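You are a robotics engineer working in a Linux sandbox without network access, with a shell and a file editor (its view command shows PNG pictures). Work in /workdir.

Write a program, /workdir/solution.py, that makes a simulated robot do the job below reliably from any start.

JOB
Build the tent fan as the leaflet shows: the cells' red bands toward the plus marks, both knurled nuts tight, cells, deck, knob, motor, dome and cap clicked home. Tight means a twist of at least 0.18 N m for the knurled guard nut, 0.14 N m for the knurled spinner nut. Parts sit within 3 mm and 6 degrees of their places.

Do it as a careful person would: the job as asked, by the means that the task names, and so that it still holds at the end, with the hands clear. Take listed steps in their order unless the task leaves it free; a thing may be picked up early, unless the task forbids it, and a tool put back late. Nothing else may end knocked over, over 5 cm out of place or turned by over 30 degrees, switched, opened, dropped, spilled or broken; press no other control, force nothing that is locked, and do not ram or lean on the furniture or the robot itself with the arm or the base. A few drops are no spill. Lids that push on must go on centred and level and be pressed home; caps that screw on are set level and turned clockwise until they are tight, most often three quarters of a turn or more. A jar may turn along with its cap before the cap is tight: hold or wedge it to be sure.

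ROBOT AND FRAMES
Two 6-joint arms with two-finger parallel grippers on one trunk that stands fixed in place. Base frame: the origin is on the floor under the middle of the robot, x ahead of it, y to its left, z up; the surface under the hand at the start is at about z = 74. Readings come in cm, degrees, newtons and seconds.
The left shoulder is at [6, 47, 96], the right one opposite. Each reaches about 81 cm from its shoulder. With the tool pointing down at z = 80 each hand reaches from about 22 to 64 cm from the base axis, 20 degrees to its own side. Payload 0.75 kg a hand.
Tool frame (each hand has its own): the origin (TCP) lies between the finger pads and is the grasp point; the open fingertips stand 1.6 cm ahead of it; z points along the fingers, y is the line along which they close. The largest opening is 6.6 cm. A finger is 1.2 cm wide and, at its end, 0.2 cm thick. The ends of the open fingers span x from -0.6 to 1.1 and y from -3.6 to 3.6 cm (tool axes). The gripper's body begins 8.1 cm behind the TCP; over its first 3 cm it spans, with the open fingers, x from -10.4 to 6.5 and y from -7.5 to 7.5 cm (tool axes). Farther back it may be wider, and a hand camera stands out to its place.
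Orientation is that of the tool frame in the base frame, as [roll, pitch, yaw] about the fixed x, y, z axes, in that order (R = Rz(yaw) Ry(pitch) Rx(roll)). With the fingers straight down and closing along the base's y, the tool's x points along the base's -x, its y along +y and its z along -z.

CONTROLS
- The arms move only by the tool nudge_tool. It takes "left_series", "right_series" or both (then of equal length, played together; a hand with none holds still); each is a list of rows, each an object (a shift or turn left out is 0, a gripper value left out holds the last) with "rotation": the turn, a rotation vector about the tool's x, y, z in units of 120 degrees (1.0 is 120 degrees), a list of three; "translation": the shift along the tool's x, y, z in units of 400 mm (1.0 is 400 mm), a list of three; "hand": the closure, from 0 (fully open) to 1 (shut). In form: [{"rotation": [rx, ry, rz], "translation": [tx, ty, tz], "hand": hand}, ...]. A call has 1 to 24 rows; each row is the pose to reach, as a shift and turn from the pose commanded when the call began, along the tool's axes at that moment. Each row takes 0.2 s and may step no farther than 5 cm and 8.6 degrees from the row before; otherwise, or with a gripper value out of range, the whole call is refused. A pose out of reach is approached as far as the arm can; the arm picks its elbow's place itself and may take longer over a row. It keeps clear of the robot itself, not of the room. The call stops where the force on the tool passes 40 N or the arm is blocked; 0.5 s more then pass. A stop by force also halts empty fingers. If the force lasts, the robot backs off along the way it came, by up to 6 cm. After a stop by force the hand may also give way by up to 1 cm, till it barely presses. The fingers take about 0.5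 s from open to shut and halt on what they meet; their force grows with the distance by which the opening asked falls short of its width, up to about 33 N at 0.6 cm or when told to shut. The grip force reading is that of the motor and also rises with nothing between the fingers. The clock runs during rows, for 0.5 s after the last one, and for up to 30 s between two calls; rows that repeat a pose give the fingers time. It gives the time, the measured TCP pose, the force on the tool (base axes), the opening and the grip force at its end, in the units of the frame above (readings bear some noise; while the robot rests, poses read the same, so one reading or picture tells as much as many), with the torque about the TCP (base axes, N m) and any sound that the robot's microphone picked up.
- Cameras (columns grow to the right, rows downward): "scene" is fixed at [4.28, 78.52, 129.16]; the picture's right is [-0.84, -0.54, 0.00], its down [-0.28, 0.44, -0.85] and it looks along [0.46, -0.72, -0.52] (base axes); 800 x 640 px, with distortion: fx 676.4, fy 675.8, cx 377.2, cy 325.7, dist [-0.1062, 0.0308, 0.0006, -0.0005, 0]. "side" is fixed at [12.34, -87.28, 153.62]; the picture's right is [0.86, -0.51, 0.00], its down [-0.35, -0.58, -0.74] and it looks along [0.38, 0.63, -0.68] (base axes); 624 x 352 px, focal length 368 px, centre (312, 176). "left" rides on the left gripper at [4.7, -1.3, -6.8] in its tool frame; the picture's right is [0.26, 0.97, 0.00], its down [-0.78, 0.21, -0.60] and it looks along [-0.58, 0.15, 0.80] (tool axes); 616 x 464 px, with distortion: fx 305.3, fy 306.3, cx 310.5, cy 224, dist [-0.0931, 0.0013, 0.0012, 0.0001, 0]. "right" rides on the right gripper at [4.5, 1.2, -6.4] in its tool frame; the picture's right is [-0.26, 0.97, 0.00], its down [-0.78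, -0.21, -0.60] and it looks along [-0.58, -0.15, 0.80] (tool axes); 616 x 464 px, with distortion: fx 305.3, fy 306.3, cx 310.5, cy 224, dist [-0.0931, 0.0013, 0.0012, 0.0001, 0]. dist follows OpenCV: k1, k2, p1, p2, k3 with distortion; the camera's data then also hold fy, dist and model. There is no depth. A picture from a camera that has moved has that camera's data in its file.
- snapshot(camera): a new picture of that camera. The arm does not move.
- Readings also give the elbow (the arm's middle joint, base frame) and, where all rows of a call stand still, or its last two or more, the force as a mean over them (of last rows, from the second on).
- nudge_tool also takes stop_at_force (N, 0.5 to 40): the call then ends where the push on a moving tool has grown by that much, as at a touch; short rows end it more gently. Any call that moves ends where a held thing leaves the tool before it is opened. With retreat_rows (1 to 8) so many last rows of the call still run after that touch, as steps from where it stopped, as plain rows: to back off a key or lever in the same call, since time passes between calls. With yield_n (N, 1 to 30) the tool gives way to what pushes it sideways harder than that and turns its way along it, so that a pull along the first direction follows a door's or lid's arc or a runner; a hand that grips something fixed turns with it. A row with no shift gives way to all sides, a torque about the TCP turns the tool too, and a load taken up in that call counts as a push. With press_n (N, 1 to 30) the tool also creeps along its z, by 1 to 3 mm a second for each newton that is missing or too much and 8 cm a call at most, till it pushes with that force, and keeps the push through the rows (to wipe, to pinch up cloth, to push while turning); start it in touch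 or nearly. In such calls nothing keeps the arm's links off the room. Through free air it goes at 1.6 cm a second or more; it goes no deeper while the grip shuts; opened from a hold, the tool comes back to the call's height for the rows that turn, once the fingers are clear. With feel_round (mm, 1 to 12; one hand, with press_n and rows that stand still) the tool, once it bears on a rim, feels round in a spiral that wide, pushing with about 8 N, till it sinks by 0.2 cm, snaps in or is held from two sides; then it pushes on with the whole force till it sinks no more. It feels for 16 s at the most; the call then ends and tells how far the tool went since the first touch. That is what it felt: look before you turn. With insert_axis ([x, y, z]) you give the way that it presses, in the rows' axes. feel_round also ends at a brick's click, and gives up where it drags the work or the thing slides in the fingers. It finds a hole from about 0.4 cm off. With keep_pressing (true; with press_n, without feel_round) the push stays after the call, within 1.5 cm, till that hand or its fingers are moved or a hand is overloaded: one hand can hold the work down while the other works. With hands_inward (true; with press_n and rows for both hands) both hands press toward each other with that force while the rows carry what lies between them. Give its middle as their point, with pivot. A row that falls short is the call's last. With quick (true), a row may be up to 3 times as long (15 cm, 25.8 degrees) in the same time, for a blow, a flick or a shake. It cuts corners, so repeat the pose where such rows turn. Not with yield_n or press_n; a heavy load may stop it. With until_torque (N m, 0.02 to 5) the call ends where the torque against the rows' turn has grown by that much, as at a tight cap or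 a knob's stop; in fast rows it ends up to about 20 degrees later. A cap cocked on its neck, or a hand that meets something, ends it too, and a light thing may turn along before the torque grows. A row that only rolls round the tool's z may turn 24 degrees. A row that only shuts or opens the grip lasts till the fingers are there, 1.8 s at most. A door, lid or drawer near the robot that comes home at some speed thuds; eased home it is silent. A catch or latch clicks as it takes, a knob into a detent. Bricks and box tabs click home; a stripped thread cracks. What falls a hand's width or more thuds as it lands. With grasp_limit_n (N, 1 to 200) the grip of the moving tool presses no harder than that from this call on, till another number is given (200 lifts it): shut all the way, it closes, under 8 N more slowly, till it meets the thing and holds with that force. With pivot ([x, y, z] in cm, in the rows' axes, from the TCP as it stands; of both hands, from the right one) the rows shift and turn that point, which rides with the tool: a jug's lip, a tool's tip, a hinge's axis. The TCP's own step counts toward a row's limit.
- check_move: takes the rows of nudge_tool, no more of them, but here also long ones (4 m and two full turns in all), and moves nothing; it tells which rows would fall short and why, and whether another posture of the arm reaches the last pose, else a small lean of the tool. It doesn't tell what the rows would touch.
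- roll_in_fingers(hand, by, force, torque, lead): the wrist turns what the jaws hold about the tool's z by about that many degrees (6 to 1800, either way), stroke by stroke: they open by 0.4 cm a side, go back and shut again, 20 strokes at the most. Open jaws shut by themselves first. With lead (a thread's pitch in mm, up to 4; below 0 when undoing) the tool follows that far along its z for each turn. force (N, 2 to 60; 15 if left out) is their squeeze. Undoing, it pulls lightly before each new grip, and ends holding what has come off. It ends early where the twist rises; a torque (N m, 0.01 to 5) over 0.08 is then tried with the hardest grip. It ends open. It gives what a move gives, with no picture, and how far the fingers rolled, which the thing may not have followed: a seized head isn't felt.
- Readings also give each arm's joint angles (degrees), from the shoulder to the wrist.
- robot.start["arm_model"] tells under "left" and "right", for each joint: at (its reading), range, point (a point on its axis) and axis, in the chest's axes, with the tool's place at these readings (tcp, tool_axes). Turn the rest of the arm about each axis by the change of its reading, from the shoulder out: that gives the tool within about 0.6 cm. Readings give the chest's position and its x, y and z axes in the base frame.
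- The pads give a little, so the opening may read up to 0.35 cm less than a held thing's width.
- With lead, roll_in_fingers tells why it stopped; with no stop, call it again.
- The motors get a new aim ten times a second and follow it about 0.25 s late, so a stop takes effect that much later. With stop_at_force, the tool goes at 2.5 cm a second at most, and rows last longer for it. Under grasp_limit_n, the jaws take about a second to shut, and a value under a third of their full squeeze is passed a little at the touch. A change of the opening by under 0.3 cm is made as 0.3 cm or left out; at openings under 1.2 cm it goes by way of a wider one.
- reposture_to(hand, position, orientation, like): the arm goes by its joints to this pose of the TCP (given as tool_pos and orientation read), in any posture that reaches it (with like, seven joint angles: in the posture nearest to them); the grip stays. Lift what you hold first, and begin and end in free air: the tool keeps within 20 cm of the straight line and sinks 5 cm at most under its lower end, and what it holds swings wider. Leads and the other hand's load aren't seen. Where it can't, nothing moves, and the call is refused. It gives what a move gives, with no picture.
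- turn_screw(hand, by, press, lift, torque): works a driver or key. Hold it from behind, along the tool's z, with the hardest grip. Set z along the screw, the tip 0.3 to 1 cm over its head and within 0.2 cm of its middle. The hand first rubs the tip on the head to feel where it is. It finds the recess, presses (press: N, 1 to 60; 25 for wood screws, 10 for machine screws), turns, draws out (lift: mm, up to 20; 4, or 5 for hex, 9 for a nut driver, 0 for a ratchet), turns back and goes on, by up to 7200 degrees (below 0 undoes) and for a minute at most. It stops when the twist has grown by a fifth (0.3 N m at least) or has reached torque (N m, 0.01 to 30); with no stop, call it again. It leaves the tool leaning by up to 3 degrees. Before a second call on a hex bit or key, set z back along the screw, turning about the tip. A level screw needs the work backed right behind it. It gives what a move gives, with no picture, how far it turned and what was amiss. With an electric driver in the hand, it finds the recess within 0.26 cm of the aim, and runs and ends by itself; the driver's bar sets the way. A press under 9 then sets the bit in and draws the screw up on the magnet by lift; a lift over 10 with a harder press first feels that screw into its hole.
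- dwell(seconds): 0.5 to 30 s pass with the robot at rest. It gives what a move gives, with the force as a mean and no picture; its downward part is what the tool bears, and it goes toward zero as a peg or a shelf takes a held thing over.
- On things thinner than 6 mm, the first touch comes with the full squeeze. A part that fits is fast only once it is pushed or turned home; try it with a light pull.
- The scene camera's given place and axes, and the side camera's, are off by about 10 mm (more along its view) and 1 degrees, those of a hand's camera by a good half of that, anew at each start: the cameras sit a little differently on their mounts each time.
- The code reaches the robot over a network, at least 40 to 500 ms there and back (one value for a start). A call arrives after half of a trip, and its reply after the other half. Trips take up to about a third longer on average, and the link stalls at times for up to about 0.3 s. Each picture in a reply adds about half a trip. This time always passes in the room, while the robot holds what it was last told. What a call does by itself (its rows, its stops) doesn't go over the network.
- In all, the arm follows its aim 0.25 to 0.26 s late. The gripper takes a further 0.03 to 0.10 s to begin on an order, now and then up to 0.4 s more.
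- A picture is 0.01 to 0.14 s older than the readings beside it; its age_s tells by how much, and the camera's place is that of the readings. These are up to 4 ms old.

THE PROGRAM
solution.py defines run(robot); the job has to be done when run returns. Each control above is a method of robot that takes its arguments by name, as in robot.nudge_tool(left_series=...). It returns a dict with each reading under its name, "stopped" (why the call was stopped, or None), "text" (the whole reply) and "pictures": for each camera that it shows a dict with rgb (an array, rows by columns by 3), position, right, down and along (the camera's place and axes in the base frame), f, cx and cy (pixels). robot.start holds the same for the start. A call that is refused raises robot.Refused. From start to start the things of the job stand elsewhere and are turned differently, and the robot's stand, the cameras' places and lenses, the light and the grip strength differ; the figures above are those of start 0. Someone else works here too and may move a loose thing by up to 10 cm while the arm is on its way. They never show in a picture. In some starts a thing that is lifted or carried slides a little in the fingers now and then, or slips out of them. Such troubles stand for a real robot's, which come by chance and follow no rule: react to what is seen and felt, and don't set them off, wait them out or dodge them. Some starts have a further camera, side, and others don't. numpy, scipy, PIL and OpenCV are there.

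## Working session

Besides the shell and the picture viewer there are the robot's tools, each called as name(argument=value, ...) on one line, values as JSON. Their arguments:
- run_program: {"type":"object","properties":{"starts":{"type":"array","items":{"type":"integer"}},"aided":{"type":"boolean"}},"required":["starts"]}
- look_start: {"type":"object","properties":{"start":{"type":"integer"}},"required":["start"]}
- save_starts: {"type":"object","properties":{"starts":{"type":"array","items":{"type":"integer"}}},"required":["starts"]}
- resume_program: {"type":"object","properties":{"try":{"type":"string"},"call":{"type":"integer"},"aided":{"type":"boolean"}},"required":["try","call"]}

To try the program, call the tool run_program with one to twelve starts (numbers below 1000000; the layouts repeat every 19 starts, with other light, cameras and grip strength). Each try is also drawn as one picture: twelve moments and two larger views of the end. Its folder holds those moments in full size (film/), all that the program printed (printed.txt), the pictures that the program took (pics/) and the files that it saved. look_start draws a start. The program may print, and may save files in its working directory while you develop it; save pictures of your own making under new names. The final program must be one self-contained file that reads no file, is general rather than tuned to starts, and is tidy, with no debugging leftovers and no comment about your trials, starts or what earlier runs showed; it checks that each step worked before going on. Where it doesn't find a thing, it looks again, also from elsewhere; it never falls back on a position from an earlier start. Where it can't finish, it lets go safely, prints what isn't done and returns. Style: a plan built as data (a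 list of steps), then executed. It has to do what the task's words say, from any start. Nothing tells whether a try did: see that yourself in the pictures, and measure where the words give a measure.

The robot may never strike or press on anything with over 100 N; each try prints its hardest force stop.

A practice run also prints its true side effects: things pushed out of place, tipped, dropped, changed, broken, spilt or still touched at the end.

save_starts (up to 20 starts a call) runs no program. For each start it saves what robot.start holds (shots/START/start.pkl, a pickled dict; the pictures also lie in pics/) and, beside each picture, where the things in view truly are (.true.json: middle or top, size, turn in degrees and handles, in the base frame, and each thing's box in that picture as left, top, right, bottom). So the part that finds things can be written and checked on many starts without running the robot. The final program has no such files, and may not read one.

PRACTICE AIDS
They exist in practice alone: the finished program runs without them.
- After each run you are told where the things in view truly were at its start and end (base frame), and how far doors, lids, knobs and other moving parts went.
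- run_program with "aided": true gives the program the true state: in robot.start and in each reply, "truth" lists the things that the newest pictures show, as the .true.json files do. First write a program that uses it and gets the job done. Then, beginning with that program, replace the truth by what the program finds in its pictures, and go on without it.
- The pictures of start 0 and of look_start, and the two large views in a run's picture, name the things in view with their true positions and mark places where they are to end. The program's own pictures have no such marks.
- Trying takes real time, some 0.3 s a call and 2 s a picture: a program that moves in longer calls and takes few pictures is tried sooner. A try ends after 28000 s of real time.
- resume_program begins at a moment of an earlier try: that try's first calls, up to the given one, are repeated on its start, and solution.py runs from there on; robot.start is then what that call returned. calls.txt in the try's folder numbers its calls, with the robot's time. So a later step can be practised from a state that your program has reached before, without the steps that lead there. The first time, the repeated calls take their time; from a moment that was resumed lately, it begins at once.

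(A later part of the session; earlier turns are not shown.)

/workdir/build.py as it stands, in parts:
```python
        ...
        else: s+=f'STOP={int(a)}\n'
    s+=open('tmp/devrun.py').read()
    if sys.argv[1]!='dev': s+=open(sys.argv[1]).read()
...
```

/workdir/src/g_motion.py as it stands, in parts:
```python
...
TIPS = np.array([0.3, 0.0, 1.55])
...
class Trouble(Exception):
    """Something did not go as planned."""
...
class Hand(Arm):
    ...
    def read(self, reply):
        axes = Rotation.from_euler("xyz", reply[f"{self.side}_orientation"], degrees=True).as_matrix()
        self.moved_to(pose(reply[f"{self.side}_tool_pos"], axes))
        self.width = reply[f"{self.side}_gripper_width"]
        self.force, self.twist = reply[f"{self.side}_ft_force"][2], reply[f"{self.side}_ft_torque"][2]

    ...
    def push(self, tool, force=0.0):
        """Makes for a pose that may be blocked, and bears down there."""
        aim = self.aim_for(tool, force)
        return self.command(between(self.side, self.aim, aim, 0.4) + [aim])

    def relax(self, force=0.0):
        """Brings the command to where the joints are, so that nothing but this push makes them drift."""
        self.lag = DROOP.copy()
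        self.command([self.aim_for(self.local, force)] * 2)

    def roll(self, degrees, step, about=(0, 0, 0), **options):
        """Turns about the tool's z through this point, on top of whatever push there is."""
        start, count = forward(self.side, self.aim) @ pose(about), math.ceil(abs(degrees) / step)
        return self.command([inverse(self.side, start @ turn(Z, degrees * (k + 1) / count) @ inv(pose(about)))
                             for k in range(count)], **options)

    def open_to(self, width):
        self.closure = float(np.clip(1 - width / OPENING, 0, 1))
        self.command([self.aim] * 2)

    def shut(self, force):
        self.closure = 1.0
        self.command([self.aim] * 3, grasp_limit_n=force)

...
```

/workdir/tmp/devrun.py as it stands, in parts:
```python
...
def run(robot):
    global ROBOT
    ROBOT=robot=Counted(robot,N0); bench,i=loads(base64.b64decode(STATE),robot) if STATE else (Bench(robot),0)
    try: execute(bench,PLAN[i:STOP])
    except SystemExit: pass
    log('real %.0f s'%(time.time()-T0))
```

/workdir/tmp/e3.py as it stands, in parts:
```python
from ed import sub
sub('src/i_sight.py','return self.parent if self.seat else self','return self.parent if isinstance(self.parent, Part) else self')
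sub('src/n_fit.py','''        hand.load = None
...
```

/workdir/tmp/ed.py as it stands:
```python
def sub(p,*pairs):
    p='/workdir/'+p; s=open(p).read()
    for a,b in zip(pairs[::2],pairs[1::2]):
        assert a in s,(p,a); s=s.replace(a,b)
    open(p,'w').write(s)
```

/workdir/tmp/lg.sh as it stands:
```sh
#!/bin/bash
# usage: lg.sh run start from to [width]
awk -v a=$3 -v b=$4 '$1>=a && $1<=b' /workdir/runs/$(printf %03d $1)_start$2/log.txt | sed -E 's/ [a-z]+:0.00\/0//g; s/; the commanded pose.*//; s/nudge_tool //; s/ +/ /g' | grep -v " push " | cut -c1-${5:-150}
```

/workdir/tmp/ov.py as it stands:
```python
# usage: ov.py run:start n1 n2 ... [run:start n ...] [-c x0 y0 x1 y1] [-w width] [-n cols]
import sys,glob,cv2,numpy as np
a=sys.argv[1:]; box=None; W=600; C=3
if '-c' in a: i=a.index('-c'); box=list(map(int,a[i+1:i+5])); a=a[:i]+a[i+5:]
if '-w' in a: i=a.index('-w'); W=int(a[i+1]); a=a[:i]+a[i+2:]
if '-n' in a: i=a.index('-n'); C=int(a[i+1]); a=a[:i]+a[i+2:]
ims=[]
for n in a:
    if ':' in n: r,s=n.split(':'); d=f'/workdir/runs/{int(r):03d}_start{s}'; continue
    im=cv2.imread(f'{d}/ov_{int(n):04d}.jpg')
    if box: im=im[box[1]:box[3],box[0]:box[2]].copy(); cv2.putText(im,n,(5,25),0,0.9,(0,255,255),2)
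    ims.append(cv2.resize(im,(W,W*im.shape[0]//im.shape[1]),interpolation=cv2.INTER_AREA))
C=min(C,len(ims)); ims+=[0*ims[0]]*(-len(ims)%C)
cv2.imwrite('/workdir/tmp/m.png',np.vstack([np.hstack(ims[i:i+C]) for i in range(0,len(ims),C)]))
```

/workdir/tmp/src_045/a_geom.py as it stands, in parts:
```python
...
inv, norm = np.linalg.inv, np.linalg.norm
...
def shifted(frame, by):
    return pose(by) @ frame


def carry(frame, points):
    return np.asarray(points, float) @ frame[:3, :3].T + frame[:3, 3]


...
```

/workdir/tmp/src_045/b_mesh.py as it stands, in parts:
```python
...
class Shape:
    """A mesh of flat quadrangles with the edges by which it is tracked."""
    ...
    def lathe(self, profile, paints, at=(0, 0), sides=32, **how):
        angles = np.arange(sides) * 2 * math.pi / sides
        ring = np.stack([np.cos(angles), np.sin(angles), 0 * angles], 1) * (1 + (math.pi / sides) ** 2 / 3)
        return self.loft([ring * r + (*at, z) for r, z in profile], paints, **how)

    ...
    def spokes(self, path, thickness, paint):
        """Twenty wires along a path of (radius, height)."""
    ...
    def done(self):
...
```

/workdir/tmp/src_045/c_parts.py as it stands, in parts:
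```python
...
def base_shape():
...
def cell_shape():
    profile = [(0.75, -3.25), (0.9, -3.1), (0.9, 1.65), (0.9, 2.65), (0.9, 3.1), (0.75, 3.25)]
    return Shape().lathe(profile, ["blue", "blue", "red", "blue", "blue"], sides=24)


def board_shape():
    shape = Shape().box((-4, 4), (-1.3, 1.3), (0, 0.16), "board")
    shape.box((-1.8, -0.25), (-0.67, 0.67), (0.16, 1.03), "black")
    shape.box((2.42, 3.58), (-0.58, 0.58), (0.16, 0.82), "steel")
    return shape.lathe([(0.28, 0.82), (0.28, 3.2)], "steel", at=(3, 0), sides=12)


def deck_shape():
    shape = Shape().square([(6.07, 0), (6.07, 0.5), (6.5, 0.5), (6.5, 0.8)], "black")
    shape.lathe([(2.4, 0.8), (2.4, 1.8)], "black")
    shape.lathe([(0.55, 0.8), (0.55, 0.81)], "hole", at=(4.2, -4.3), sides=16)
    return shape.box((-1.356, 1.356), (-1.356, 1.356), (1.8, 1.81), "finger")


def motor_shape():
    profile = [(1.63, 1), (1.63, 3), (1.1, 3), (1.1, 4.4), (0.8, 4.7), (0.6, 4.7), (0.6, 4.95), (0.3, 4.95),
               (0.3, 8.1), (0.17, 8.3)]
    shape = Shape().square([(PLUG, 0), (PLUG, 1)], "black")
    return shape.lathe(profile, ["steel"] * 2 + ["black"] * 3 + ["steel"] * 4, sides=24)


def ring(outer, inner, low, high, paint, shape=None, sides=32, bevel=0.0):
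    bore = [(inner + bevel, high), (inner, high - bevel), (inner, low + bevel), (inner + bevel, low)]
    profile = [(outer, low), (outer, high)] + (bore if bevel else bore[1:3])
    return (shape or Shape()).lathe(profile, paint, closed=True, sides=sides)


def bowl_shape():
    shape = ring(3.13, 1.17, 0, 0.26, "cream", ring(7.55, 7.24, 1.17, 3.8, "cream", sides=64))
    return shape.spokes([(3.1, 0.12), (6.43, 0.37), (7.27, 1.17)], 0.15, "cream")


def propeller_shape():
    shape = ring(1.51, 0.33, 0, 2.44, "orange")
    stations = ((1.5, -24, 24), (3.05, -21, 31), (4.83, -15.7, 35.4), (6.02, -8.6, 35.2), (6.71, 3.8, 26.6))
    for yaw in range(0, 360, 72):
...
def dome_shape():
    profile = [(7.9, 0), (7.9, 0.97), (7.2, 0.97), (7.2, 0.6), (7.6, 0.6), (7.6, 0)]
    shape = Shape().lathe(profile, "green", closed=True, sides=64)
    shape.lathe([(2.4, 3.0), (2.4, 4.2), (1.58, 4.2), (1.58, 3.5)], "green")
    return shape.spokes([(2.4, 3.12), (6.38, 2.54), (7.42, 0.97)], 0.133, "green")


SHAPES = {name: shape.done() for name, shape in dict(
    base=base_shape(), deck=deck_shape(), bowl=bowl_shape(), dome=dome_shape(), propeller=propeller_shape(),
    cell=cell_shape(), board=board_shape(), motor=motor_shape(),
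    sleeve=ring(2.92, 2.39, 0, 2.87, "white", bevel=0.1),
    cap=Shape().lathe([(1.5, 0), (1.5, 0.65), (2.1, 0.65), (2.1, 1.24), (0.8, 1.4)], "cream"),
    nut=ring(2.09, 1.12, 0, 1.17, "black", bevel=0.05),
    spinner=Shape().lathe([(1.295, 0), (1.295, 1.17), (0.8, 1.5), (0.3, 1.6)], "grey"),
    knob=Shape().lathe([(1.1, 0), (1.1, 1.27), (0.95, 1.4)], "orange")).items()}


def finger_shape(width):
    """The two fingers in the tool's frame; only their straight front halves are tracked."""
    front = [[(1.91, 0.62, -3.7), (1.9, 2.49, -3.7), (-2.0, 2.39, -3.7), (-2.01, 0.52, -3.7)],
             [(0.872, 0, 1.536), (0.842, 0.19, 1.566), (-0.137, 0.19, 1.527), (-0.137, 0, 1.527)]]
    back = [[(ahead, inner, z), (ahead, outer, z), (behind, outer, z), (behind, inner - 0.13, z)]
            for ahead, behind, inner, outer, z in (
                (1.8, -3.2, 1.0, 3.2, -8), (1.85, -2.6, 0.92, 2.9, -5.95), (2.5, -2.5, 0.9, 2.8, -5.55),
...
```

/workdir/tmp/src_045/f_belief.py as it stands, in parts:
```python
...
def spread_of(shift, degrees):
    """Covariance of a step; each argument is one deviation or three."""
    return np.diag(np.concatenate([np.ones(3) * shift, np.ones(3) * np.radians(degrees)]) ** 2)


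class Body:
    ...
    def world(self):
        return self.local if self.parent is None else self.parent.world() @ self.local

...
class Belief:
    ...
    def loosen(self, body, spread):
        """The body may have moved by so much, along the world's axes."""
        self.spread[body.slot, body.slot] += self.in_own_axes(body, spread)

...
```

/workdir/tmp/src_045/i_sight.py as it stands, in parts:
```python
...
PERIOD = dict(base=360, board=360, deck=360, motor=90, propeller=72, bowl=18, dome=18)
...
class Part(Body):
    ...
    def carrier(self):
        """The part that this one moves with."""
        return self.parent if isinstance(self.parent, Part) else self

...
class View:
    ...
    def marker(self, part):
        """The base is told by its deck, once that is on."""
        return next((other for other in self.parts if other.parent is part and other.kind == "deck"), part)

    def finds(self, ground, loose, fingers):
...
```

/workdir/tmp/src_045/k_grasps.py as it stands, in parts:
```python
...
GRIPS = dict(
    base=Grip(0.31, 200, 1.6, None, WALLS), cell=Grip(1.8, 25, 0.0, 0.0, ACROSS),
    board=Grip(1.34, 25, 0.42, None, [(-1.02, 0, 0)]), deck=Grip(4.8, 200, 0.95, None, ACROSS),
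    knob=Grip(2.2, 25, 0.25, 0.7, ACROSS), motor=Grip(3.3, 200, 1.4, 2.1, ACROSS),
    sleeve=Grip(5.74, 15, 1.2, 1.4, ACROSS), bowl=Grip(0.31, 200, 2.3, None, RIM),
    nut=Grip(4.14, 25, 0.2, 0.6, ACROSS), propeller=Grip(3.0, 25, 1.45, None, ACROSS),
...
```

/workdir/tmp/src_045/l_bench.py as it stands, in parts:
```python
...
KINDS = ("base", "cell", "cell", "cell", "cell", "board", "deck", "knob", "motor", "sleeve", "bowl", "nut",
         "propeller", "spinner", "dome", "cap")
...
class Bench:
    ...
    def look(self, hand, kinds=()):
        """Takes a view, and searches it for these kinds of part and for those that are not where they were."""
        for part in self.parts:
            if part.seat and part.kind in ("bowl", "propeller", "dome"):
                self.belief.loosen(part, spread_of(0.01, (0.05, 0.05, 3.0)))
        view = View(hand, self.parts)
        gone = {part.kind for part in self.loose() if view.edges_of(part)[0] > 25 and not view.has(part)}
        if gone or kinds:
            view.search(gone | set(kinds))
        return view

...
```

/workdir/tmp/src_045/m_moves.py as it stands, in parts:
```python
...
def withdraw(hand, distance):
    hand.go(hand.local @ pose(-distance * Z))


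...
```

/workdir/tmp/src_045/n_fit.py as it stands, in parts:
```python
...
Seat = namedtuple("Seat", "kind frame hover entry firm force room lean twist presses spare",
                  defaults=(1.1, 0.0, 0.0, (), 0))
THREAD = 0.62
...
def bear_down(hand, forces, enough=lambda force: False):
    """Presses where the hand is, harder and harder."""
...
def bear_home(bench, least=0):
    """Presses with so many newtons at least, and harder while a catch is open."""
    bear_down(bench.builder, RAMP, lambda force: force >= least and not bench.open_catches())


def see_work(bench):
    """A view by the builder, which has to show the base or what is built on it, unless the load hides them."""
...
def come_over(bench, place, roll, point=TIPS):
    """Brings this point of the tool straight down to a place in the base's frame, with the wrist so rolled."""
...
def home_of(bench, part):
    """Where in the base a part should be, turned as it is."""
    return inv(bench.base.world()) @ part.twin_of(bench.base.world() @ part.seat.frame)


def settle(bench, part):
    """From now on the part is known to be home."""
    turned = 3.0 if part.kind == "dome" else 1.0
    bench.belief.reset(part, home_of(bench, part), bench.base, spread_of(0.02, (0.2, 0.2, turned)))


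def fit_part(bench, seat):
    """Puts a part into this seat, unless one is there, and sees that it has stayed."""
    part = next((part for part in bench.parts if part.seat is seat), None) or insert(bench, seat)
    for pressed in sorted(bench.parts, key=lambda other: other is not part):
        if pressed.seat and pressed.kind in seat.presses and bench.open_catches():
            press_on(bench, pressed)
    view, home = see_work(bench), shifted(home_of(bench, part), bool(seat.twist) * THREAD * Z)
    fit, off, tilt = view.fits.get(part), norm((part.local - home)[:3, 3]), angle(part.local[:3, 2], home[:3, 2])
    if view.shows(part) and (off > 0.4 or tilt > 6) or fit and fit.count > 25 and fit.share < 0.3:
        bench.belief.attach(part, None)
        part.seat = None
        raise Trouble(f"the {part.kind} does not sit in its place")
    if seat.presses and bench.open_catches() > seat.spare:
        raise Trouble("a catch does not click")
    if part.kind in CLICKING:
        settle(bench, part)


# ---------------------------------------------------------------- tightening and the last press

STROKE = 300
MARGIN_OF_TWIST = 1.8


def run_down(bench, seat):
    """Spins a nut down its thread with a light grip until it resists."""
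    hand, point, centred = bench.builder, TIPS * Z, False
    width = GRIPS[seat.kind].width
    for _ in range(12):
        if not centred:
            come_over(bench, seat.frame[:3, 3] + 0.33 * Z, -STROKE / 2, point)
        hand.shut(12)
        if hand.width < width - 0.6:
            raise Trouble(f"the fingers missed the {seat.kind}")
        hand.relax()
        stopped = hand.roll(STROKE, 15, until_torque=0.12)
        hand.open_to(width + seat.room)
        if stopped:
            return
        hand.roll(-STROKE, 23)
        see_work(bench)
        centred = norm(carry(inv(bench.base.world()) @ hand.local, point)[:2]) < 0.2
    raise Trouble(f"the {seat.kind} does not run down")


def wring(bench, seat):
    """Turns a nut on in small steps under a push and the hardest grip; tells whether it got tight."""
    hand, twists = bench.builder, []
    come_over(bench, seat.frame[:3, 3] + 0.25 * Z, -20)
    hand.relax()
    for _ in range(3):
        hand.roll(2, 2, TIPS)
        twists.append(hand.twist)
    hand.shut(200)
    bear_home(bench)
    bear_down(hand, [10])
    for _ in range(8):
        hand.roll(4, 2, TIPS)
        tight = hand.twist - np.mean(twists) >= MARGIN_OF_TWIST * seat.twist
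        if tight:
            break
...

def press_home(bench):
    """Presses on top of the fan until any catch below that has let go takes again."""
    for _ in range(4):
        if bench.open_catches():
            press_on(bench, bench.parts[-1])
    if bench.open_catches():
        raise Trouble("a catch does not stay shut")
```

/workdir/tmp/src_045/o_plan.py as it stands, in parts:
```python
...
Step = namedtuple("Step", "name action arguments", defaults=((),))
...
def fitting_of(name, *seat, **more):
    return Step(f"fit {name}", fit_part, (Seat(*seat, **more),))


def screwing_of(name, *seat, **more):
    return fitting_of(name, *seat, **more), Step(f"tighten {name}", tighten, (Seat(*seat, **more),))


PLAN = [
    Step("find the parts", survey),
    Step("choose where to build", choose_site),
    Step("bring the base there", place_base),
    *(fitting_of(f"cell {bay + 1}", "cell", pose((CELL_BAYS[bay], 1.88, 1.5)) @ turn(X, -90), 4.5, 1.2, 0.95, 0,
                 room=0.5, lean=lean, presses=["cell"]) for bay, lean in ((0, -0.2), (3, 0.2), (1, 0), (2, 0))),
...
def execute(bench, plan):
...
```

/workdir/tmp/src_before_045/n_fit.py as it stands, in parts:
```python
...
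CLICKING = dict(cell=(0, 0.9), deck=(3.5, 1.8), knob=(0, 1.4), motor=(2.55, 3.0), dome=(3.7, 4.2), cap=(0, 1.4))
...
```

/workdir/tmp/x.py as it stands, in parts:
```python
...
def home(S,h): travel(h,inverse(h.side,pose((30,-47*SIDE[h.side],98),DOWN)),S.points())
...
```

```bash
cd /workdir && cat > tmp/e2.py <<'E'
from ed import sub
sub('src/c_parts.py',
'''def bowl_shape():
    shape = ring(3.13, 1.17, 0, 0.26, "cream", ring(7.55, 7.24, 1.17, 3.8, "cream", sides=64))
    return shape.spokes([(3.1, 0.12), (6.43, 0.37), (7.27, 1.17)], 0.15, "cream")


def propeller_shape():
    shape = ring(1.51, 0.33, 0, 2.44, "orange")
''','''def bowl_rims():
    return ring(3.13, 1.17, 0, 0.26, "cream", ring(7.55, 7.24, 1.17, 3.8, "cream", sides=64))


def propeller_hub():
    return ring(1.51, 0.33, 0, 2.44, "orange")


def propeller_shape():
    shape = propeller_hub()
''',
'''    base=base_shape(), deck=deck_shape(), bowl=bowl_shape(), dome=dome_shape(), propeller=propeller_shape(),
    cell=cell_shape(), board=board_shape(), motor=motor_shape(),
''','''    base=base_shape(), deck=deck_shape(), dome=dome_shape(), propeller=propeller_shape(),
    cell=cell_shape(), board=board_shape(), motor=motor_shape(),
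    bowl=bowl_rims().spokes([(3.1, 0.12), (6.43, 0.37), (7.27, 1.17)], 0.15, "cream"),
''',
'''    knob=Shape().lathe([(1.1, 0), (1.1, 1.27), (0.95, 1.4)], "orange")).items()}
''','''    knob=Shape().lathe([(1.1, 0), (1.1, 1.27), (0.95, 1.4)], "orange")).items()}
# What stays the same of the fitted parts however far they have turned along with a nut.
SPUN = {name: shape.done() for name, shape in dict(
    base=Shape().lathe([(9.2, 0), (9.2, 3.3)], "table", tracked=False),
    deck=Shape().lathe([(7.3, 0.7), (7.3, 0.8)], "black", tracked=False),
    board=Shape().lathe([(1, 0), (1, 0.1)], "black", tracked=False),
    knob=Shape().lathe([(1, 0), (1, 0.1)], "black", tracked=False),
    bowl=bowl_rims(), propeller=propeller_hub().lathe([(6.7, 0.33), (6.7, 1.0)], "orange", tracked=False)).items()}
''')
sub('src/i_sight.py',
'''        """The base is told by its deck, once that is on."""
        return next((other for other in self.parts if other.parent is part and other.kind == "deck"), part)
''','''        """The base is told by the topmost of the wide parts that cover it."""
        covers = [other for other in self.parts if other.parent is part and other.kind in ("deck", "bowl", "dome")]
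        return covers[-1] if covers else part
''')
sub('src/l_bench.py',
'''            if part.seat and part.kind in ("bowl", "propeller", "dome"):
''','''            if part.seat and part.shape in (SHAPES["bowl"], SHAPES["propeller"], SHAPES["dome"]):
''')
s=open('/workdir/src/n_fit.py').read()
a=s.index('STROKE = 300'); b=s.index('def press_home')
s=s[:a]+'''STROKE = 300
MARGIN_OF_TWIST = 1.8


class Tightening:
    """The builder's fingers at a nut that sits on its thread."""

    def __init__(self, bench, seat):
        self.bench, self.hand, self.seat = bench, bench.builder, seat
        self.width, self.place = GRIPS[seat.kind].width, seat.frame[:3, 3] + 0.5 * Z

    def let_go(self):
        self.hand.open_to(self.width + self.seat.room)

    def grip(self, force):
        """Tells whether the fingers shut on the nut; if they met the wider hub or nothing, their height is put right."""
        self.hand.shut(force)
        excess = self.hand.width - self.width
        if -0.45 < excess < 0.15:
            return True
        self.place[2] += math.copysign(0.2, excess)
        self.let_go()
        return False

    def run_down(self):
        """Spins the nut down its thread, with a light grip and push, until it resists."""
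        hand, point, centred = self.hand, TIPS * Z, False
        for _ in range(12):
            if not centred:
                come_over(self.bench, self.place, -STROKE / 2, point)
            centred = False
            if not self.grip(12):
                continue
            hand.relax(8)
            stopped = hand.roll(STROKE, 15, until_torque=0.12)
            if hand.width < self.width - 0.45:
                raise Trouble(f"the fingers slid off the {self.seat.kind}")
            hand.relax()
            self.let_go()
            if stopped:
                return
            hand.roll(-STROKE, 23)
            see_work(self.bench)
            centred = norm(carry(inv(self.bench.base.world()) @ hand.local, point) - self.place) < 0.22
        raise Trouble(f"the {self.seat.kind} does not run down")

    def wring(self):
        """Turns the nut on in small steps under a push and the hardest grip; tells whether it got tight."""
        hand, twists, tight = self.hand, [], False
        come_over(self.bench, self.place - 0.1 * Z, -20)
        hand.relax()
        for _ in range(3):
            hand.roll(2, 2, TIPS)
            twists.append(hand.twist)
        if self.grip(200):
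            bear_home(self.bench)
            bear_down(hand, [10])
            for _ in range(8):
                hand.roll(4, 2, TIPS)
                tight = hand.twist - np.mean(twists) >= MARGIN_OF_TWIST * self.seat.twist
                if tight:
                    break
            bear_home(self.bench)
            hand.push(hand.local)
            self.let_go()
        return tight


def tighten(bench, seat):
    tightening, bench.base.period = Tightening(bench, seat), PERIOD["dome"]
    for part in bench.parts:
        if part.carrier() is bench.base:
            part.shape = SPUN.get(part.kind, part.shape)
    tightening.let_go()
    for _ in range(3):
        tightening.run_down()
        if tightening.wring():
            settle(bench, bench.parts[KINDS.index(seat.kind)])
            return withdraw(bench.builder, 4)
    raise Trouble(f"the {seat.kind} does not get tight")


'''+s[b:]
open('/workdir/src/n_fit.py','w').write(s)
E
(cd tmp && ../py e2.py) ; grep -n "def loads" -B22 -A12 tmp/devkit2.py | head -70
```

```text
1-import io, base64, zlib
2-class Counted:
3-    def __init__(s,robot,n=0): s.robot=robot; s.start=robot.start; s.Refused=robot.Refused; s.n=n; s.truth=None
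4-    def __getattr__(s,name):
5-        f=getattr(s.robot,name)
6-        def g(**k):
7-            s.n+=1; r=f(**k)
8-            if r.get('truth'): s.truth=r['truth']
9-            s.last=r
10-            for l in r['text'].split('\n'):
11-                if l.startswith(('heard','stopped')): log('     ##',name,l[:130])
12-            return r
13-        return g
14-class _P(pickle.Pickler):
15-    def persistent_id(s,o):
16-        if isinstance(o,Counted): return 'robot'
17-        if isinstance(o,type) and globals().get(o.__name__) is o: return 'class '+o.__name__
18-        if isinstance(o,Shape):
19-            for k,v in SHAPES.items():
20-                if v is o: return 'shape '+k
21-def dumps(o):
22-    f=io.BytesIO(); _P(f,4).dump(o); return zlib.compress(f.getvalue())
23:def loads(b,robot):
24-    class U(pickle.Unpickler):
25-        def persistent_load(s,p):
26-            k=p.split(); return robot if k[0]=='robot' else globals()[k[1]] if k[0]=='class' else SHAPES[k[1]]
27-    return U(io.BytesIO(zlib.decompress(b))).load()
28-def checkpoint(robot,o,tag):
29-    open(f'state_{robot.n:04d}_{tag}.bin','wb').write(dumps(o)); print('== checkpoint',robot.n,tag)
30-def overlay(v,n):
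31-    pic=v.picture; im=cv2.resize((255*(pic.rgb[:,:,::-1]/255)**0.7).astype(np.uint8),None,fx=2,fy=2,interpolation=cv2.INTER_CUBIC); cam=v.hand.camera.world()
32-    for b,f in v.fits.items():
33-        fr=inv(cam)@b.world(); o=Outline(pic,[(b.shape,fr),*v.others(b)],0,cam[2,:3],3,spacing=4)
34-        if not o.count: continue
35-        for p,w in zip(o.pixels,o.pull(fr,1.0)[1]):
```

```bash
cd /workdir && cat > tmp/e3.py <<'E'
from ed import sub
sub('tmp/devkit2.py',
'''                if v is o: return 'shape '+k
''','''                if v is o: return 'shape '+k
            for k,v in SPUN.items():
                if v is o: return 'spun '+k
''',"else SHAPES[k[1]]","else SPUN[k[1]] if k[0]=='spun' else SHAPES[k[1]]")
sub('src/n_fit.py',
'''    view, home = see_work(bench), shifted(home_of(bench, part), bool(seat.twist) * THREAD * Z)
''','''    view, home = see_work(bench), home_of(bench, part)
    home[2, 3] += np.clip(part.local[2, 3] - home[2, 3], 0, THREAD if seat.twist else 0)
''',
'''    if part.kind in CLICKING:
        settle(bench, part)
''','''    if part.kind in CLICKING:
        settle(bench, part)
    return part
''',
'''    def __init__(self, bench, seat):
        self.bench, self.hand, self.seat = bench, bench.builder, seat
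        self.width, self.place = GRIPS[seat.kind].width, seat.frame[:3, 3] + 0.5 * Z

''','''    def __init__(self, bench, nut):
        self.bench, self.hand, self.nut, self.seat = bench, bench.builder, nut, nut.seat
        self.width, self.height = GRIPS[nut.kind].width, 0.5

    def place(self):
        return self.seat.frame[:3, 3] + self.height * Z

''',
'''        self.place[2] += math.copysign(0.2, excess)
''','''        self.height = np.clip(self.height + math.copysign(0.2, excess), 0.3, 0.9)
''',
'''come_over(self.bench, self.place, -STROKE''','''come_over(self.bench, self.place(), -STROKE''',
'''point) - self.place)''','''point) - self.place())''',
'''self.place - 0.1 * Z''','''self.place() - 0.1 * Z''',
'''            stopped = hand.roll(STROKE, 15, until_torque=0.12)
''','''            stopped = hand.roll(STROKE, 15, until_torque=0.12)
            self.bench.belief.loosen(self.nut, spread_of((0.01, 0.01, 0.12), 0.1))
''',
'''    tightening, bench.base.period = Tightening(bench, seat), PERIOD["dome"]
''','''    tightening, bench.base.period = Tightening(bench, fit_part(bench, seat)), PERIOD["dome"]
''',
'''settle(bench, bench.parts[KINDS.index(seat.kind)])''','''settle(bench, tightening.nut)''')
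sub('src/o_plan.py',
'''    return fitting_of(name, *seat, **more), Step(f"tighten {name}", tighten, (Seat(*seat, **more),))
''','''    fitting = fitting_of(name, *seat, **more)
    return fitting, Step(f"tighten {name}", tighten, fitting.arguments)
''')
sub('tmp/devrun.py',
'''    try: execute(bench,PLAN[i:STOP])''','''    for p in bench.parts:
        if p.seat: p.seat=next(s.arguments[0] for s in PLAN if s.arguments and s.arguments[0].kind==p.kind and np.allclose(s.arguments[0].frame,p.seat.frame))
    try: execute(bench,PLAN[i:STOP])''')
E
(cd tmp && ../py e3.py) ; ./py build.py dev runs/045_start32/state_0781_14.bin
```

```text
(no output)
```

resume_program(try="045_start32", call=781, aided=true)

```text
start 32: the program ran to its end; ended at 2104 s after 605 calls; force stops 0; side effects: none; picture: runs/047_start32/film.png
truly, at the start (base frame, cm): tent fan base middle [54.4, -6.0, 75.5], turned 177.0 degrees; speed board middle [37.3, -5.7, 75.6], turned 114.0 degrees; lamp sleeve middle [46.7, 31.3, 75.4], turned 134.0 degrees; rear guard bowl middle [62.8, 29.4, 75.9], turned -70.0 degrees; propeller middle [54.0, -30.2, 75.2], turned 159.0 degrees; red-banded cell middle [59.2, 9.4, 74.9], turned 30.0 degrees; red-banded cell middle [35.4, 19.4, 74.9], turned -6.0 degrees; red-banded cell middle [33.0, 30.2, 74.9], turned 3.0 degrees; red-banded cell middle [42.0, -15.1, 74.9], turned 141.0 degrees; motor deck middle [47.3, 11.4, 74.9], turned -88.0 degrees; speed knob middle [39.4, -23.2, 74.7], turned 17.0 degrees; fan motor middle [32.9, 39.8, 75.6], turned 95.0 degrees; knurled guard nut middle [32.9, -26.0, 74.6], turned 81.0 degrees; knurled spinner nut middle [40.8, -44.8, 74.8], turned 80.0 degrees; domed guard middle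 [64.4, -51.2, 76.1], turned -46.0 degrees; hub cap middle [47.8, -47.1, 74.7], turned -27.0 degrees
truly, at the end (base frame, cm): tent fan base middle [49.2, 44.0, 75.5], turned -49.0 degrees; lamp sleeve middle [49.3, 44.0, 78.8], turned -171.0 degrees; rear guard bowl middle [49.1, 44.0, 82.3], turned 175.0 degrees; propeller middle [49.3, 43.9, 83.5], turned -117.0 degrees; motor deck middle [49.2, 44.0, 77.5], turned -50.0 degrees; speed knob middle [48.8, 38.0, 78.2], turned 97.0 degrees; knurled guard nut middle [49.2, 44.0, 81.3], turned 157.0 degrees; knurled spinner nut middle [49.2, 44.0, 85.5], turned 179.0 degrees; domed guard middle [49.1, 44.0, 85.8], turned 72.0 degrees; hub cap middle [49.1, 44.0, 88.0], turned 90.0 degrees
The fan is built.
```

```bash
cd /workdir; tmp/lg.sh 47 32 781 1400 130 | grep -v -E "roll (2|4|-300) |shut|land|descend" | sed -E 's/fin:[0-9.]+\/[0-9]+ //'
```

```text
 781 ===== 14 tighten the guard nut 0 s
 782 see l deck:0.93/164 bowl:0.88/353 moto:0.87/66 nut:0.76/113 knob:0.87/40 
 787 see l bowl:0.80/449 moto:0.77/77 nut:0.74/98 
 789 see l bowl:0.75/350 moto:0.69/100 nut:0.65/112 
 792 come_over [-0.02 -0.07 -0.03] q6 152
 795 roll 300 q6 -148 T 0.07 F 0.8 w 4.03 
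 799 see l bowl:0.72/237 moto:0.68/120 slee:0.70/36 nut:0.57/137 
 801 see l bowl:0.84/448 moto:0.73/74 nut:0.74/97 
 803 see l bowl:0.76/348 moto:0.71/101 nut:0.65/114 
 806 come_over [-0.01 0. 0.02] q6 152
 809 roll 300 q6 -148 T 0.08 F 0.6 w 4.03 
 813 see l bowl:0.73/238 moto:0.68/121 slee:0.69/40 nut:0.61/137 
 815 see l bowl:0.83/459 moto:0.73/88 slee:0.78/24 nut:0.75/103 
 817 see l bowl:0.77/370 moto:0.69/107 slee:0.70/32 nut:0.67/114 
 820 come_over [-0.03 -0.09 -0.04] q6 151
 823 roll 300 q6 -148 T 0.04 F 6.1 w 4.03 
 827 see l bowl:0.72/245 moto:0.71/118 slee:0.69/42 nut:0.57/135 
 829 see l bowl:0.81/454 moto:0.70/89 slee:0.80/25 nut:0.75/102 
 831 see l bowl:0.76/366 moto:0.68/107 slee:0.72/32 nut:0.69/117 
 834 come_over [-0.02 -0.03 0.03] q6 152
 837 roll 300 q6 -148 T 0.06 F 1.7 w 4.03 
 841 see l bowl:0.73/248 moto:0.73/119 slee:0.70/38 nut:0.60/127 
 843 see l bowl:0.83/470 moto:0.75/88 slee:0.73/27 nut:0.78/107 
 845 see l bowl:0.75/362 moto:0.66/103 slee:0.75/33 nut:0.69/118 
 848 come_over [ 0.02 -0.1 0.02] q6 152
 851 roll 300 q6 -148 T 0.01 F 4.6 w 4.03 
 855 see l bowl:0.71/249 moto:0.66/115 slee:0.72/36 nut:0.63/124 
 857 see l bowl:0.83/469 moto:0.75/87 slee:0.79/24 nut:0.78/110 
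 859 see l bowl:0.75/367 moto:0.66/106 slee:0.73/33 nut:0.70/118 
 862 come_over [-0. 0.04 -0.05] q6 152
 865 roll 300 q6 -148 T 0.05 F 3.5 w 4.03 
 869 see l bowl:0.72/245 moto:0.74/119 slee:0.72/43 nut:0.52/126 
 871 see l bowl:0.84/473 moto:0.75/75 slee:0.78/24 nut:0.80/116 
 873 see l bowl:0.75/359 moto:0.68/104 slee:0.70/35 nut:0.71/126 
 876 come_over [-0.06 0.01 -0.06] q6 151
 879 roll 300 q6 -148 T 0.02 F 8.2 w 4.03 
 883 see l bowl:0.70/253 moto:0.73/119 slee:0.68/46 nut:0.60/129 
 885 see l bowl:0.82/467 moto:0.70/77 slee:0.78/23 nut:0.81/121 
 887 see l bowl:0.75/357 moto:0.72/99 slee:0.76/32 nut:0.69/134 
 890 come_over [0.05 0.04 0.09] q6 152
 893 ## stopped in row 5 (left hand): the torque grew by the amount asked
 893 roll 300 q6 87 T -0.15 F 1.0 w 4.03 stopped in row 5 (left hand): the torque grew by the amount asked
 898 see l bowl:0.82/444 moto:0.72/82 slee:0.59/18 nut:0.69/121 
 900 see l bowl:0.78/309 moto:0.70/108 slee:0.75/28 nut:0.65/124 
 903 come_over [-0.05 -0.05 0.05] q6 21
 915 settle nut [-0.04 -0.08 -0.05] tilt 0.8
 916 ===== 15 fit the propeller 251 s
 916 locate propeller
 920 see r prop:0.88/318 
 920 pick propeller right at [ 54.14 -29.66 75.18] tilt 0 q [20. 45. 76. -0. 57. -7.]
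 923 see r 
 925 see r 
 927 see r 
 932 see r prop*:0.73/508 
 932 put propeller at [36.13 1.84 74. ] w 2.9
 935 see r prop*:0.68/506 
 941 locate propeller
 946 see l prop:0.85/356 
 946 pick propeller left at [36.11 2.3 75.22] tilt 0 q [55. 52. 63. 2. 66. 1.]
 949 see l 
 951 see l 
 953 see l 
 958 see l prop*:0.78/433 
 961 see l prop*:0.73/428 bowl:0.84/143 
 961 hover None off [ 0.07 -0.07 6.2 ] tilt 0.9 F 2.4 w 2.81 open 0
 963 see l prop*:0.70/430 bowl:0.86/154 
 965 see l prop*:0.70/428 bowl:0.84/154 
 967 line_up True off [-0.09 -0.04 3.79] tilt 0.5 F 2.2 w 2.81 open 0
 984 sink True off [ 0.06 -0.04 0.04] tilt 0.6 F 12.5 w 2.81 open 0
 985 press None off [ 0.08 -0.02 0.02] tilt 0.6 F 12.0 w 2.77 open 0
 989 see l bowl:0.79/371 prop:0.70/502 moto:0.86/14 nut:0.24/17 
 989 ===== 16 fit the spinner nut 356 s
 989 locate spinner
 993 see r spin:0.93/22 
 993 pick spinner right at [ 40.89 -44.69 74.82] tilt 0 q [ 4. 25. 121. -0. 33. -7.]
 996 see r 
 998 see r 
1000 see r 
1005 see r spin*:0.77/98 
1005 put spinner at [36. 2. 74.] w 2.44
1008 see r spin*:0.83/102 
1014 locate spinner
1019 see l spin:0.93/27 
1019 pick spinner left at [35.96 2.09 74.8 ] tilt 0 q [56. 53. 64. 2. 64. 2.]
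1022 see l 
1024 see l 
1026 see l 
1031 see l spin*:0.78/106 
1034 see l spin*:0.63/105 bowl:0.82/390 prop:0.71/446 nut:0.27/20 
1034 hover None off [-0.2 -0.36 3.69] tilt 1.7 F 1.9 w 2.44 open 0
1036 see l spin*:0.64/104 bowl:0.80/361 prop:0.72/466 nut:0.30/22 
1038 see l spin*:0.64/104 bowl:0.82/353 prop:0.69/482 nut:0.30/20 
1040 line_up True off [-0.03 0. 1.31] tilt 0.2 F 2.6 w 2.44 open 0
1044 ## heard: pop
1045 sink True off [0.26 0.12 0.59] tilt 0.2 F 15.1 w 2.41 open 1
1046 press None off [0.26 0.12 0.59] tilt 0.2 F 14.6 w 2.41 open 1
1050 see l bowl:0.79/389 prop:0.71/468 nut:0.31/20 spin:0.84/82 
1050 ===== 17 tighten the spinner nut 438 s
1051 see l bowl:0.80/383 prop:0.73/473 nut:0.31/21 spin:0.84/84 
1056 see l bowl:0.90/300 prop:0.60/22 spin:0.71/89 
1058 see l bowl:0.90/266 prop:0.61/27 spin:0.63/104 
1061 come_over [-0. -0.05 0.01] q6 152
1064 roll 300 q6 -148 T 0.0 F 3.1 w 2.48 
1068 see l bowl:0.88/262 prop:0.24/30 spin:0.52/118 
1070 see l bowl:0.90/294 prop:0.58/21 spin:0.76/88 
1072 see l bowl:0.90/265 prop:0.53/27 spin:0.61/106 
1075 come_over [-0.01 -0.03 0.09] q6 151
1078 roll 300 q6 -147 T 0.02 F 3.4 w 2.54 
1082 see l bowl:0.87/255 prop:0.15/27 spin:0.53/117 
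1085 roll 300 q6 -146 T 0.03 F 3.9 w 2.51 
1089 see l bowl:0.88/261 prop:0.44/11 spin:0.56/111 
1092 roll 300 q6 -145 T 0.02 F 3.2 w 2.44 
1096 see l bowl:0.88/259 prop:0.61/14 spin:0.52/110 
1099 roll 300 q6 -145 T -0.03 F 4.2 w 2.48 
1103 see l bowl:0.88/263 prop:0.66/11 spin:0.55/114 
1105 see l bowl:0.90/292 prop:0.35/16 spin:0.75/86 
1107 see l bowl:0.90/266 prop:0.53/26 spin:0.68/105 
1110 come_over [-0.03 -0.03 0.08] q6 151
1113 roll 300 q6 -148 T 0.03 F 0.6 w 2.57 
1117 see l bowl:0.87/250 prop:0.73/16 spin:0.61/119 
1119 see l bowl:0.91/284 prop:0.54/24 spin:0.74/89 
1121 see l bowl:0.90/260 prop:0.54/26 spin:0.70/108 
1124 come_over [ 0. -0.08 -0.08] q6 152
1127 roll 300 q6 -148 T 0.04 F 2.1 w 2.44 
1131 see l bowl:0.88/256 prop:0.33/30 spin:0.59/115 
1133 see l bowl:0.91/288 prop:0.35/19 spin:0.76/86 
1135 see l bowl:0.90/264 prop:0.85/6 spin:0.69/108 
1138 come_over [ 0.01 -0.1 -0.05] q6 152
1141 ## stopped in row 6 (left hand): the torque grew by the amount asked
1141 roll 300 q6 79 T -0.09 F 1.3 w 2.51 stopped in row 6 (left hand): the torque grew by the amount asked
1146 see l bowl:0.89/286 spin:0.79/90 
1148 see l bowl:0.88/265 prop:0.68/20 spin:0.71/105 
1151 come_over [-0.06 0.06 -0.02] q6 22
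1179 settle spinner [ 0.03 -0.01 0.09] tilt 0.3
1180 ===== 18 fit the dome 751 s
1180 locate dome
1184 see r dome:0.90/366 
1184 pick dome right at [ 64.45 -51.13 76.09] tilt 15 q [-4. 47. 69. -1. 47. 6.]
1187 see r 
1189 see r 
1191 see r 
1196 see r dome*:0.89/248 
1196 put dome at [38. 6. 74.] w 4.65
1199 see r dome*:0.90/243 bowl:0.72/88 prop:0.87/10 spin:0.50/20 
1205 locate dome
1210 see l dome:0.88/367 
1210 pick dome left at [37.99 6.19 76.1 ] tilt 0 q [51. 46. 72. 2. 63. 1.]
1213 see l 
1215 see l 
1217 see l 
1222 see l dome*:0.87/278 
1225 see l dome*:0.72/281 bowl:0.88/178 spin:0.61/14 
1225 hover None off [-0.06 0.03 4.05] tilt 1.2 F 1.4 w 4.62 open 1
1227 see l dome*:0.69/283 bowl:0.86/182 
1229 see l dome*:0.70/277 bowl:0.84/185 
1231 line_up True off [-0.03 -0.02 0.82] tilt 0.2 F 2.1 w 4.62 open 1
1235 sink True off [ 0.04 -0.02 0.19] tilt 0.1 F 8.1 w 4.62 open 1
1238 ## heard: snap
1239 ## heard: snap
1239 press None off [-0.09 -0.06 0.02] tilt 0.2 F 20.6 w 4.62 open 0
1243 see l dome:0.72/320 bowl:0.78/102 
1243 settle dome [-0.07 -0.11 0.01] tilt 0.3
1243 ===== 19 fit the cap 867 s
1243 locate cap
1247 see r cap:0.93/50 
1247 pick cap right at [ 47.77 -47.05 74.69] tilt 0 q [ -0. 32. 104. -0. 42. 2.]
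1250 see r 
1252 see r 
1254 see r 
1259 see r cap*:0.88/150 
1259 put cap at [36. 2. 74.] w 4.03
1262 see r cap*:0.90/154 
1268 locate cap
1273 see l cap:0.91/53 
1273 pick cap left at [36.1 2.04 74.7 ] tilt 0 q [55. 53. 63. 2. 65. 1.]
1276 see l 
1278 see l 
1280 see l 
1285 see l cap*:0.86/160 
1288 see l cap*:0.62/151 dome:0.68/264 bowl:0.73/100 
1288 hover None off [-0.11 -0.48 3.27] tilt 1.6 F 1.7 w 4.06 open 0
1290 see l cap*:0.75/161 dome:0.69/239 bowl:0.74/79 
1292 see l cap*:0.73/166 dome:0.68/263 bowl:0.73/58 
1294 line_up True off [-0.05 0.11 1.13] tilt 0.1 F 1.7 w 4.06 open 0
1298 ## heard: pop
1298 sink False off [0.04 0.44 0.53] tilt 0.6 F 7.6 w 4.06 open 1
1302 see l cap*:0.75/119 dome:0.70/233 bowl:0.72/87 
1302 hover None off [0.03 0.27 3.99] tilt 10.7 F -2.6 w 4.06 open 1
1304 see l cap*:0.72/137 dome:0.71/259 bowl:0.81/141 
1306 see l cap*:0.72/122 dome:0.73/264 bowl:0.80/172 
1308 line_up True off [-0.03 -0.07 1.07] tilt 0.6 F 2.5 w 4.06 open 1
1313 sink True off [-0.05 0.18 0.12] tilt 0.2 F 8.5 w 4.06 open 1
1316 ## heard: snap
1320 press None off [-0.05 0.01 0.09] tilt 0.3 F 34.4 w 4.06 open 1
1323 press_on cap
1326 see l dome:0.71/281 bowl:0.77/136 cap:0.86/93 
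1328 see l dome:0.71/293 bowl:0.78/116 cap:0.89/109 
1331 come_over [ 0.02 -0.04 0.01] q6 2
1336 ## heard: pop
1338 ## heard: snap
1341 ## heard: snap
1342 ## heard: pop
1344 see l dome:0.71/289 bowl:0.75/117 cap:0.84/108 
1344 settle cap [-0.05 -0.08 0.13] tilt 0.8
1344 ===== 20 press everything home 1058 s
1344 press_on cap
1347 see l dome:0.72/293 bowl:0.77/140 cap:0.84/104 
1349 see l dome:0.70/294 bowl:0.75/101 cap:0.89/106 
1352 come_over [-0.02 0.06 0.01] q6 4
1362 ## heard: snap
1363 ## heard: pop
1364 press_on cap
1367 see l dome:0.71/292 bowl:0.75/125 cap:0.82/100 
1369 see l dome:0.70/290 bowl:0.76/112 cap:0.90/105 
1372 come_over [0.03 0.05 0.02] q6 6
1382 ## heard: snap
1386 real 1148 s
```

```bash
cd /workdir && cat > tmp/e4.py <<'E'
from ed import sub
sub('src/n_fit.py','''centred = norm(carry(inv(self.bench.base.world()) @ hand.local, point) - self.place()) < 0.22''','''centred = np.abs(carry(inv(self.bench.base.world()) @ hand.local, point) - self.place()).max() < 0.2''')
E
(cd tmp && ../py e4.py); grep -n -E "=====|TROUBLE|pick|put|survey|choose" runs/045_start39/log.txt | sed -E 's/ +/ /g' | cut -c1-420; cat tmp/l1.py; ls runs/045_start39 | grep -v ov_
```

```text
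1: 0 ===== 0 find the parts 0 s
10: 18 ===== 1 choose where to build 101 s
11: 18 ===== 2 bring the base there 101 s
14: 20 pick base right at [ 52.6 -15.9 75.75] tilt 0 q [29. 48. 72. -2. 59. 32.]
21: 32 put base at [ 44. -66. 74.] w 0.25
27: 44 ===== 3 fit cell 1 144 s
30: 46 pick cell right at [ 37.48 -22.8 74.91] tilt 0 q [ 38. 30. 109. -2. 39. -14.]
50: 80 ===== 4 fit cell 4 191 s
53: 84 pick cell right at [63.42 -3.86 74.91] tilt 43 q [ 35. 66. 48. 18. 24. -47.]
61: 95 TROUBLE fit cell 4 the fingers missed the cell
69: 108 pick deck right at [50.58 0.55 74.88] tilt 25 q [ 43. 61. 50. 17. 49. 132.]
76: 122 put deck at [ 38. -26. 74.] w 4.44
82: 136 TROUBLE fit cell 4 neither hand can move the cell
88: 145 TROUBLE fit cell 4 neither hand can move the cell
94: 154 TROUBLE fit cell 4 neither hand can move the cell
100: 163 TROUBLE fit cell 4 neither hand can move the cell
from plan import *
s=int(sys.argv[1]); B=Bench(Fake(s)); T=things(s); B.table=FakeTable(T)
for t in T:
    if t['name'] in NAMES:
        k=NAMES[t['name']]; p=next(p for p in B.parts if p.kind==k and not p.known); p.rest_on_table(B.belief,truepose(k,t),NUDGED); print(k,p.middle(),t['yaw'],[round(reach_to(h,p.middle())) for h in B.hands])
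p=max(B.loose('cell'),key=lambda p:min(reach_to(h,p.middle()) for h in B.hands)); h=min(B.hands,key=lambda h:reach_to(h,p.middle()))
print('radial',yaw_of(p.middle()-shoulder(h.side)),'axis',yaw_of(p.world()[:3,2]))
for tool,c in grasps_of(p,PITCHES):
    q=h.joints_for(tool)
    if q[2]>14: print('tilt %.0f'%angle(tool[:3,2],-Z),'q',q.round(),'c %.1f'%c,'room %.1f'%room_cost(tool,open_width(p),B.points(p)), 'post %.1f'%posture_cost(h,tool))
print('skewed')
w0=p.world().copy(); out=[]
for skew in (-60,-52,-45,-35,-25,-15,15,25,35,45,52,60):
    p.local=pose(w0[:3,3])@turn(Z,skew)@pose(-w0[:3,3])@w0
    W=1.8/math.cos(math.radians(skew))+1.0*math.tan(math.radians(abs(skew)))+0.9
    for tool,c in grasps_of(p,PITCHES):
        q=h.joints_for(tool)
        if q[1]<69 and q[2]>20 and q[5]<0:
            tips = carry(tool, [TIPS + (x, y * (W / 2 + 0.2), 0) for x in (-0.5, 0.5) for y in (-1, 1)])
            out.append((tips[:,2].min()-TABLE,'skew %d W %.1f tilt %.0f ytilt %.0f'%(skew,W,angle(tool[:3,2],-Z),90-angle(tool[:3,1],Z)),q.round(),'c %.1f'%c,'room %.1f'%hand_room(tool,W,B.points(p))))
for o in sorted(out,key=lambda o:-o[0])[:25]: print('%.2f'%o[0],*o[1:])
calls.txt
detail.txt
film.png
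log.txt
printed.txt
solution.py
state_0000_0.bin
state_0018_1.bin
state_0018_2.bin
state_0044_3.bin
state_0080_4.bin
views.pkl
```

```bash
cd /workdir && ls runs/045_start39 | grep ov_ | tr '\n' ' '; awk '$1>=84 && $1<=97' runs/045_start39/detail.txt | sed -E 's/ +/ /g' | cut -c1-190; ./py tmp/ov.py 45:39 84 89 91 93 -w 700 -n 2; ls shots | tr '\n' ' '; grep -l "pick cell.*tilt [34]" runs/*/log.txt
```

```text
ov_0003.jpg ov_0005.jpg ov_0007.jpg ov_0009.jpg ov_0012.jpg ov_0014.jpg ov_0016.jpg ov_0018.jpg ov_0020.jpg ov_0023.jpg ov_0025.jpg ov_0027.jpg ov_0032.jpg ov_0035.jpg ov_0044.jpg ov_0046.jpg ov_0049.jpg ov_0051.jpg ov_0053.jpg ov_0058.jpg ov_0061.jpg ov_0063.jpg ov_0065.jpg ov_0080.jpg ov_0084.jpg ov_0088.jpg ov_0090.jpg ov_0092.jpg ov_0103.jpg ov_0106.jpg ov_0108.jpg ov_0113.jpg ov_0115.jpg ov_0117.jpg ov_0122.jpg ov_0126.jpg ov_0136.jpg ov_0142.jpg ov_0145.jpg ov_0151.jpg ov_0154.jpg ov_0160.jpg ov_0163.jpg ov_0169.jpg 85 144.2 r tips [61.12 -5.59 88.64] q [ 37.99 50.12 47.74 -2.6 47.13 162.88] F [-4.8, -3.6, -0.1] T [-0.11, 0.08, -0.01] w 6.6
86 149.1 r tips [59.97 -5.53 81.97] q [35.65 50.57 62.33 15.79 27.83 22.13] F [0.7, 2.0, 0.8] T [-0.1, 0.06, 0.04] w 6.6
87 152.0 r tips [60.59 -7.31 79.05] q [ 34.09 51.16 69.34 28.38 17.71 -58.85] F [2.3, 0.2, 1.8] T [-0.04, 0.1, 0.03] w 6.6
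89 153.8 r tips [62.28 -4.83 76.48] q [ 35.22 59.04 60.71 31.63 15.08 -62.42] F [-7.1, -3.4, 4.0] T [-0.06, 0.08, 0.09] w 6.6
91 155.0 r tips [63.06 -4.15 75.38] q [ 35.02 62.63 55.78 32.77 16.43 -63.85] F [-8.4, -2.8, 2.8] T [0.01, -0.15, -0.08] w 6.6
93 156.6 r tips [63.56 -3.91 75.38] q [ 34.97 63.07 56.12 38.37 13.7 -70. ] F [-2.0, -1.4, 5.8] T [-0.04, 0.22, 0.19] w 6.6
94 158.0 r tips [63.82 -3.82 75.38] q [ 34.99 63.68 54.82 36.15 14.09 -67.2 ] F [4.7, 1.2, 0.1] T [-0.04, 0.28, 0.18] w 6.6
95 161.0 r tips [64.2 -3.92 76.28] q [ 34.8 62.87 55.16 36.7 13.59 -67.93] F [2.6, 1.6, -0.1] T [-0.06, 0.07, 0.07] w 0.0
96 162.1 l tips [ 25.46 46.67 100.63] q [ -0.1 -30.11 125.8 4.54 85.24 0.83] F [-2.9, -0.2, -3.3] T [0.04, -0.18, 0.02] w 6.6
97 163.2 r tips [64.16 -3.84 76.3 ] q [ 34.85 62.92 54.95 36.36 13.83 -67.72] F [2.5, 1.7, -2.3] T [-0.07, 0.09, 0.1] w 0.0
0 1 10 11 12 13 14 15 16 17 18 2 3 4 5 6 7 8 9 runs/038_start6/log.txt
runs/041_start6/log.txt
runs/045_start26/log.txt
runs/045_start29/log.txt
runs/045_start34/log.txt
runs/045_start39/log.txt
runs/045_start40/log.txt[ WARN:0@0.021] global loadsave.cpp:275 findDecoder imread_('/workdir/runs/045_start39/ov_0089.jpg'): can't open/read file: check file path/integrity
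Traceback (most recent call last):
  File "/workdir/tmp/ov.py", line 12, in <module>
    ims.append(cv2.resize(im,(W,W*im.shape[0]//im.shape[1]),interpolation=cv2.INTER_AREA))
                                  ^^^^^^^^
AttributeError: 'NoneType' object has no attribute 'shape'
```

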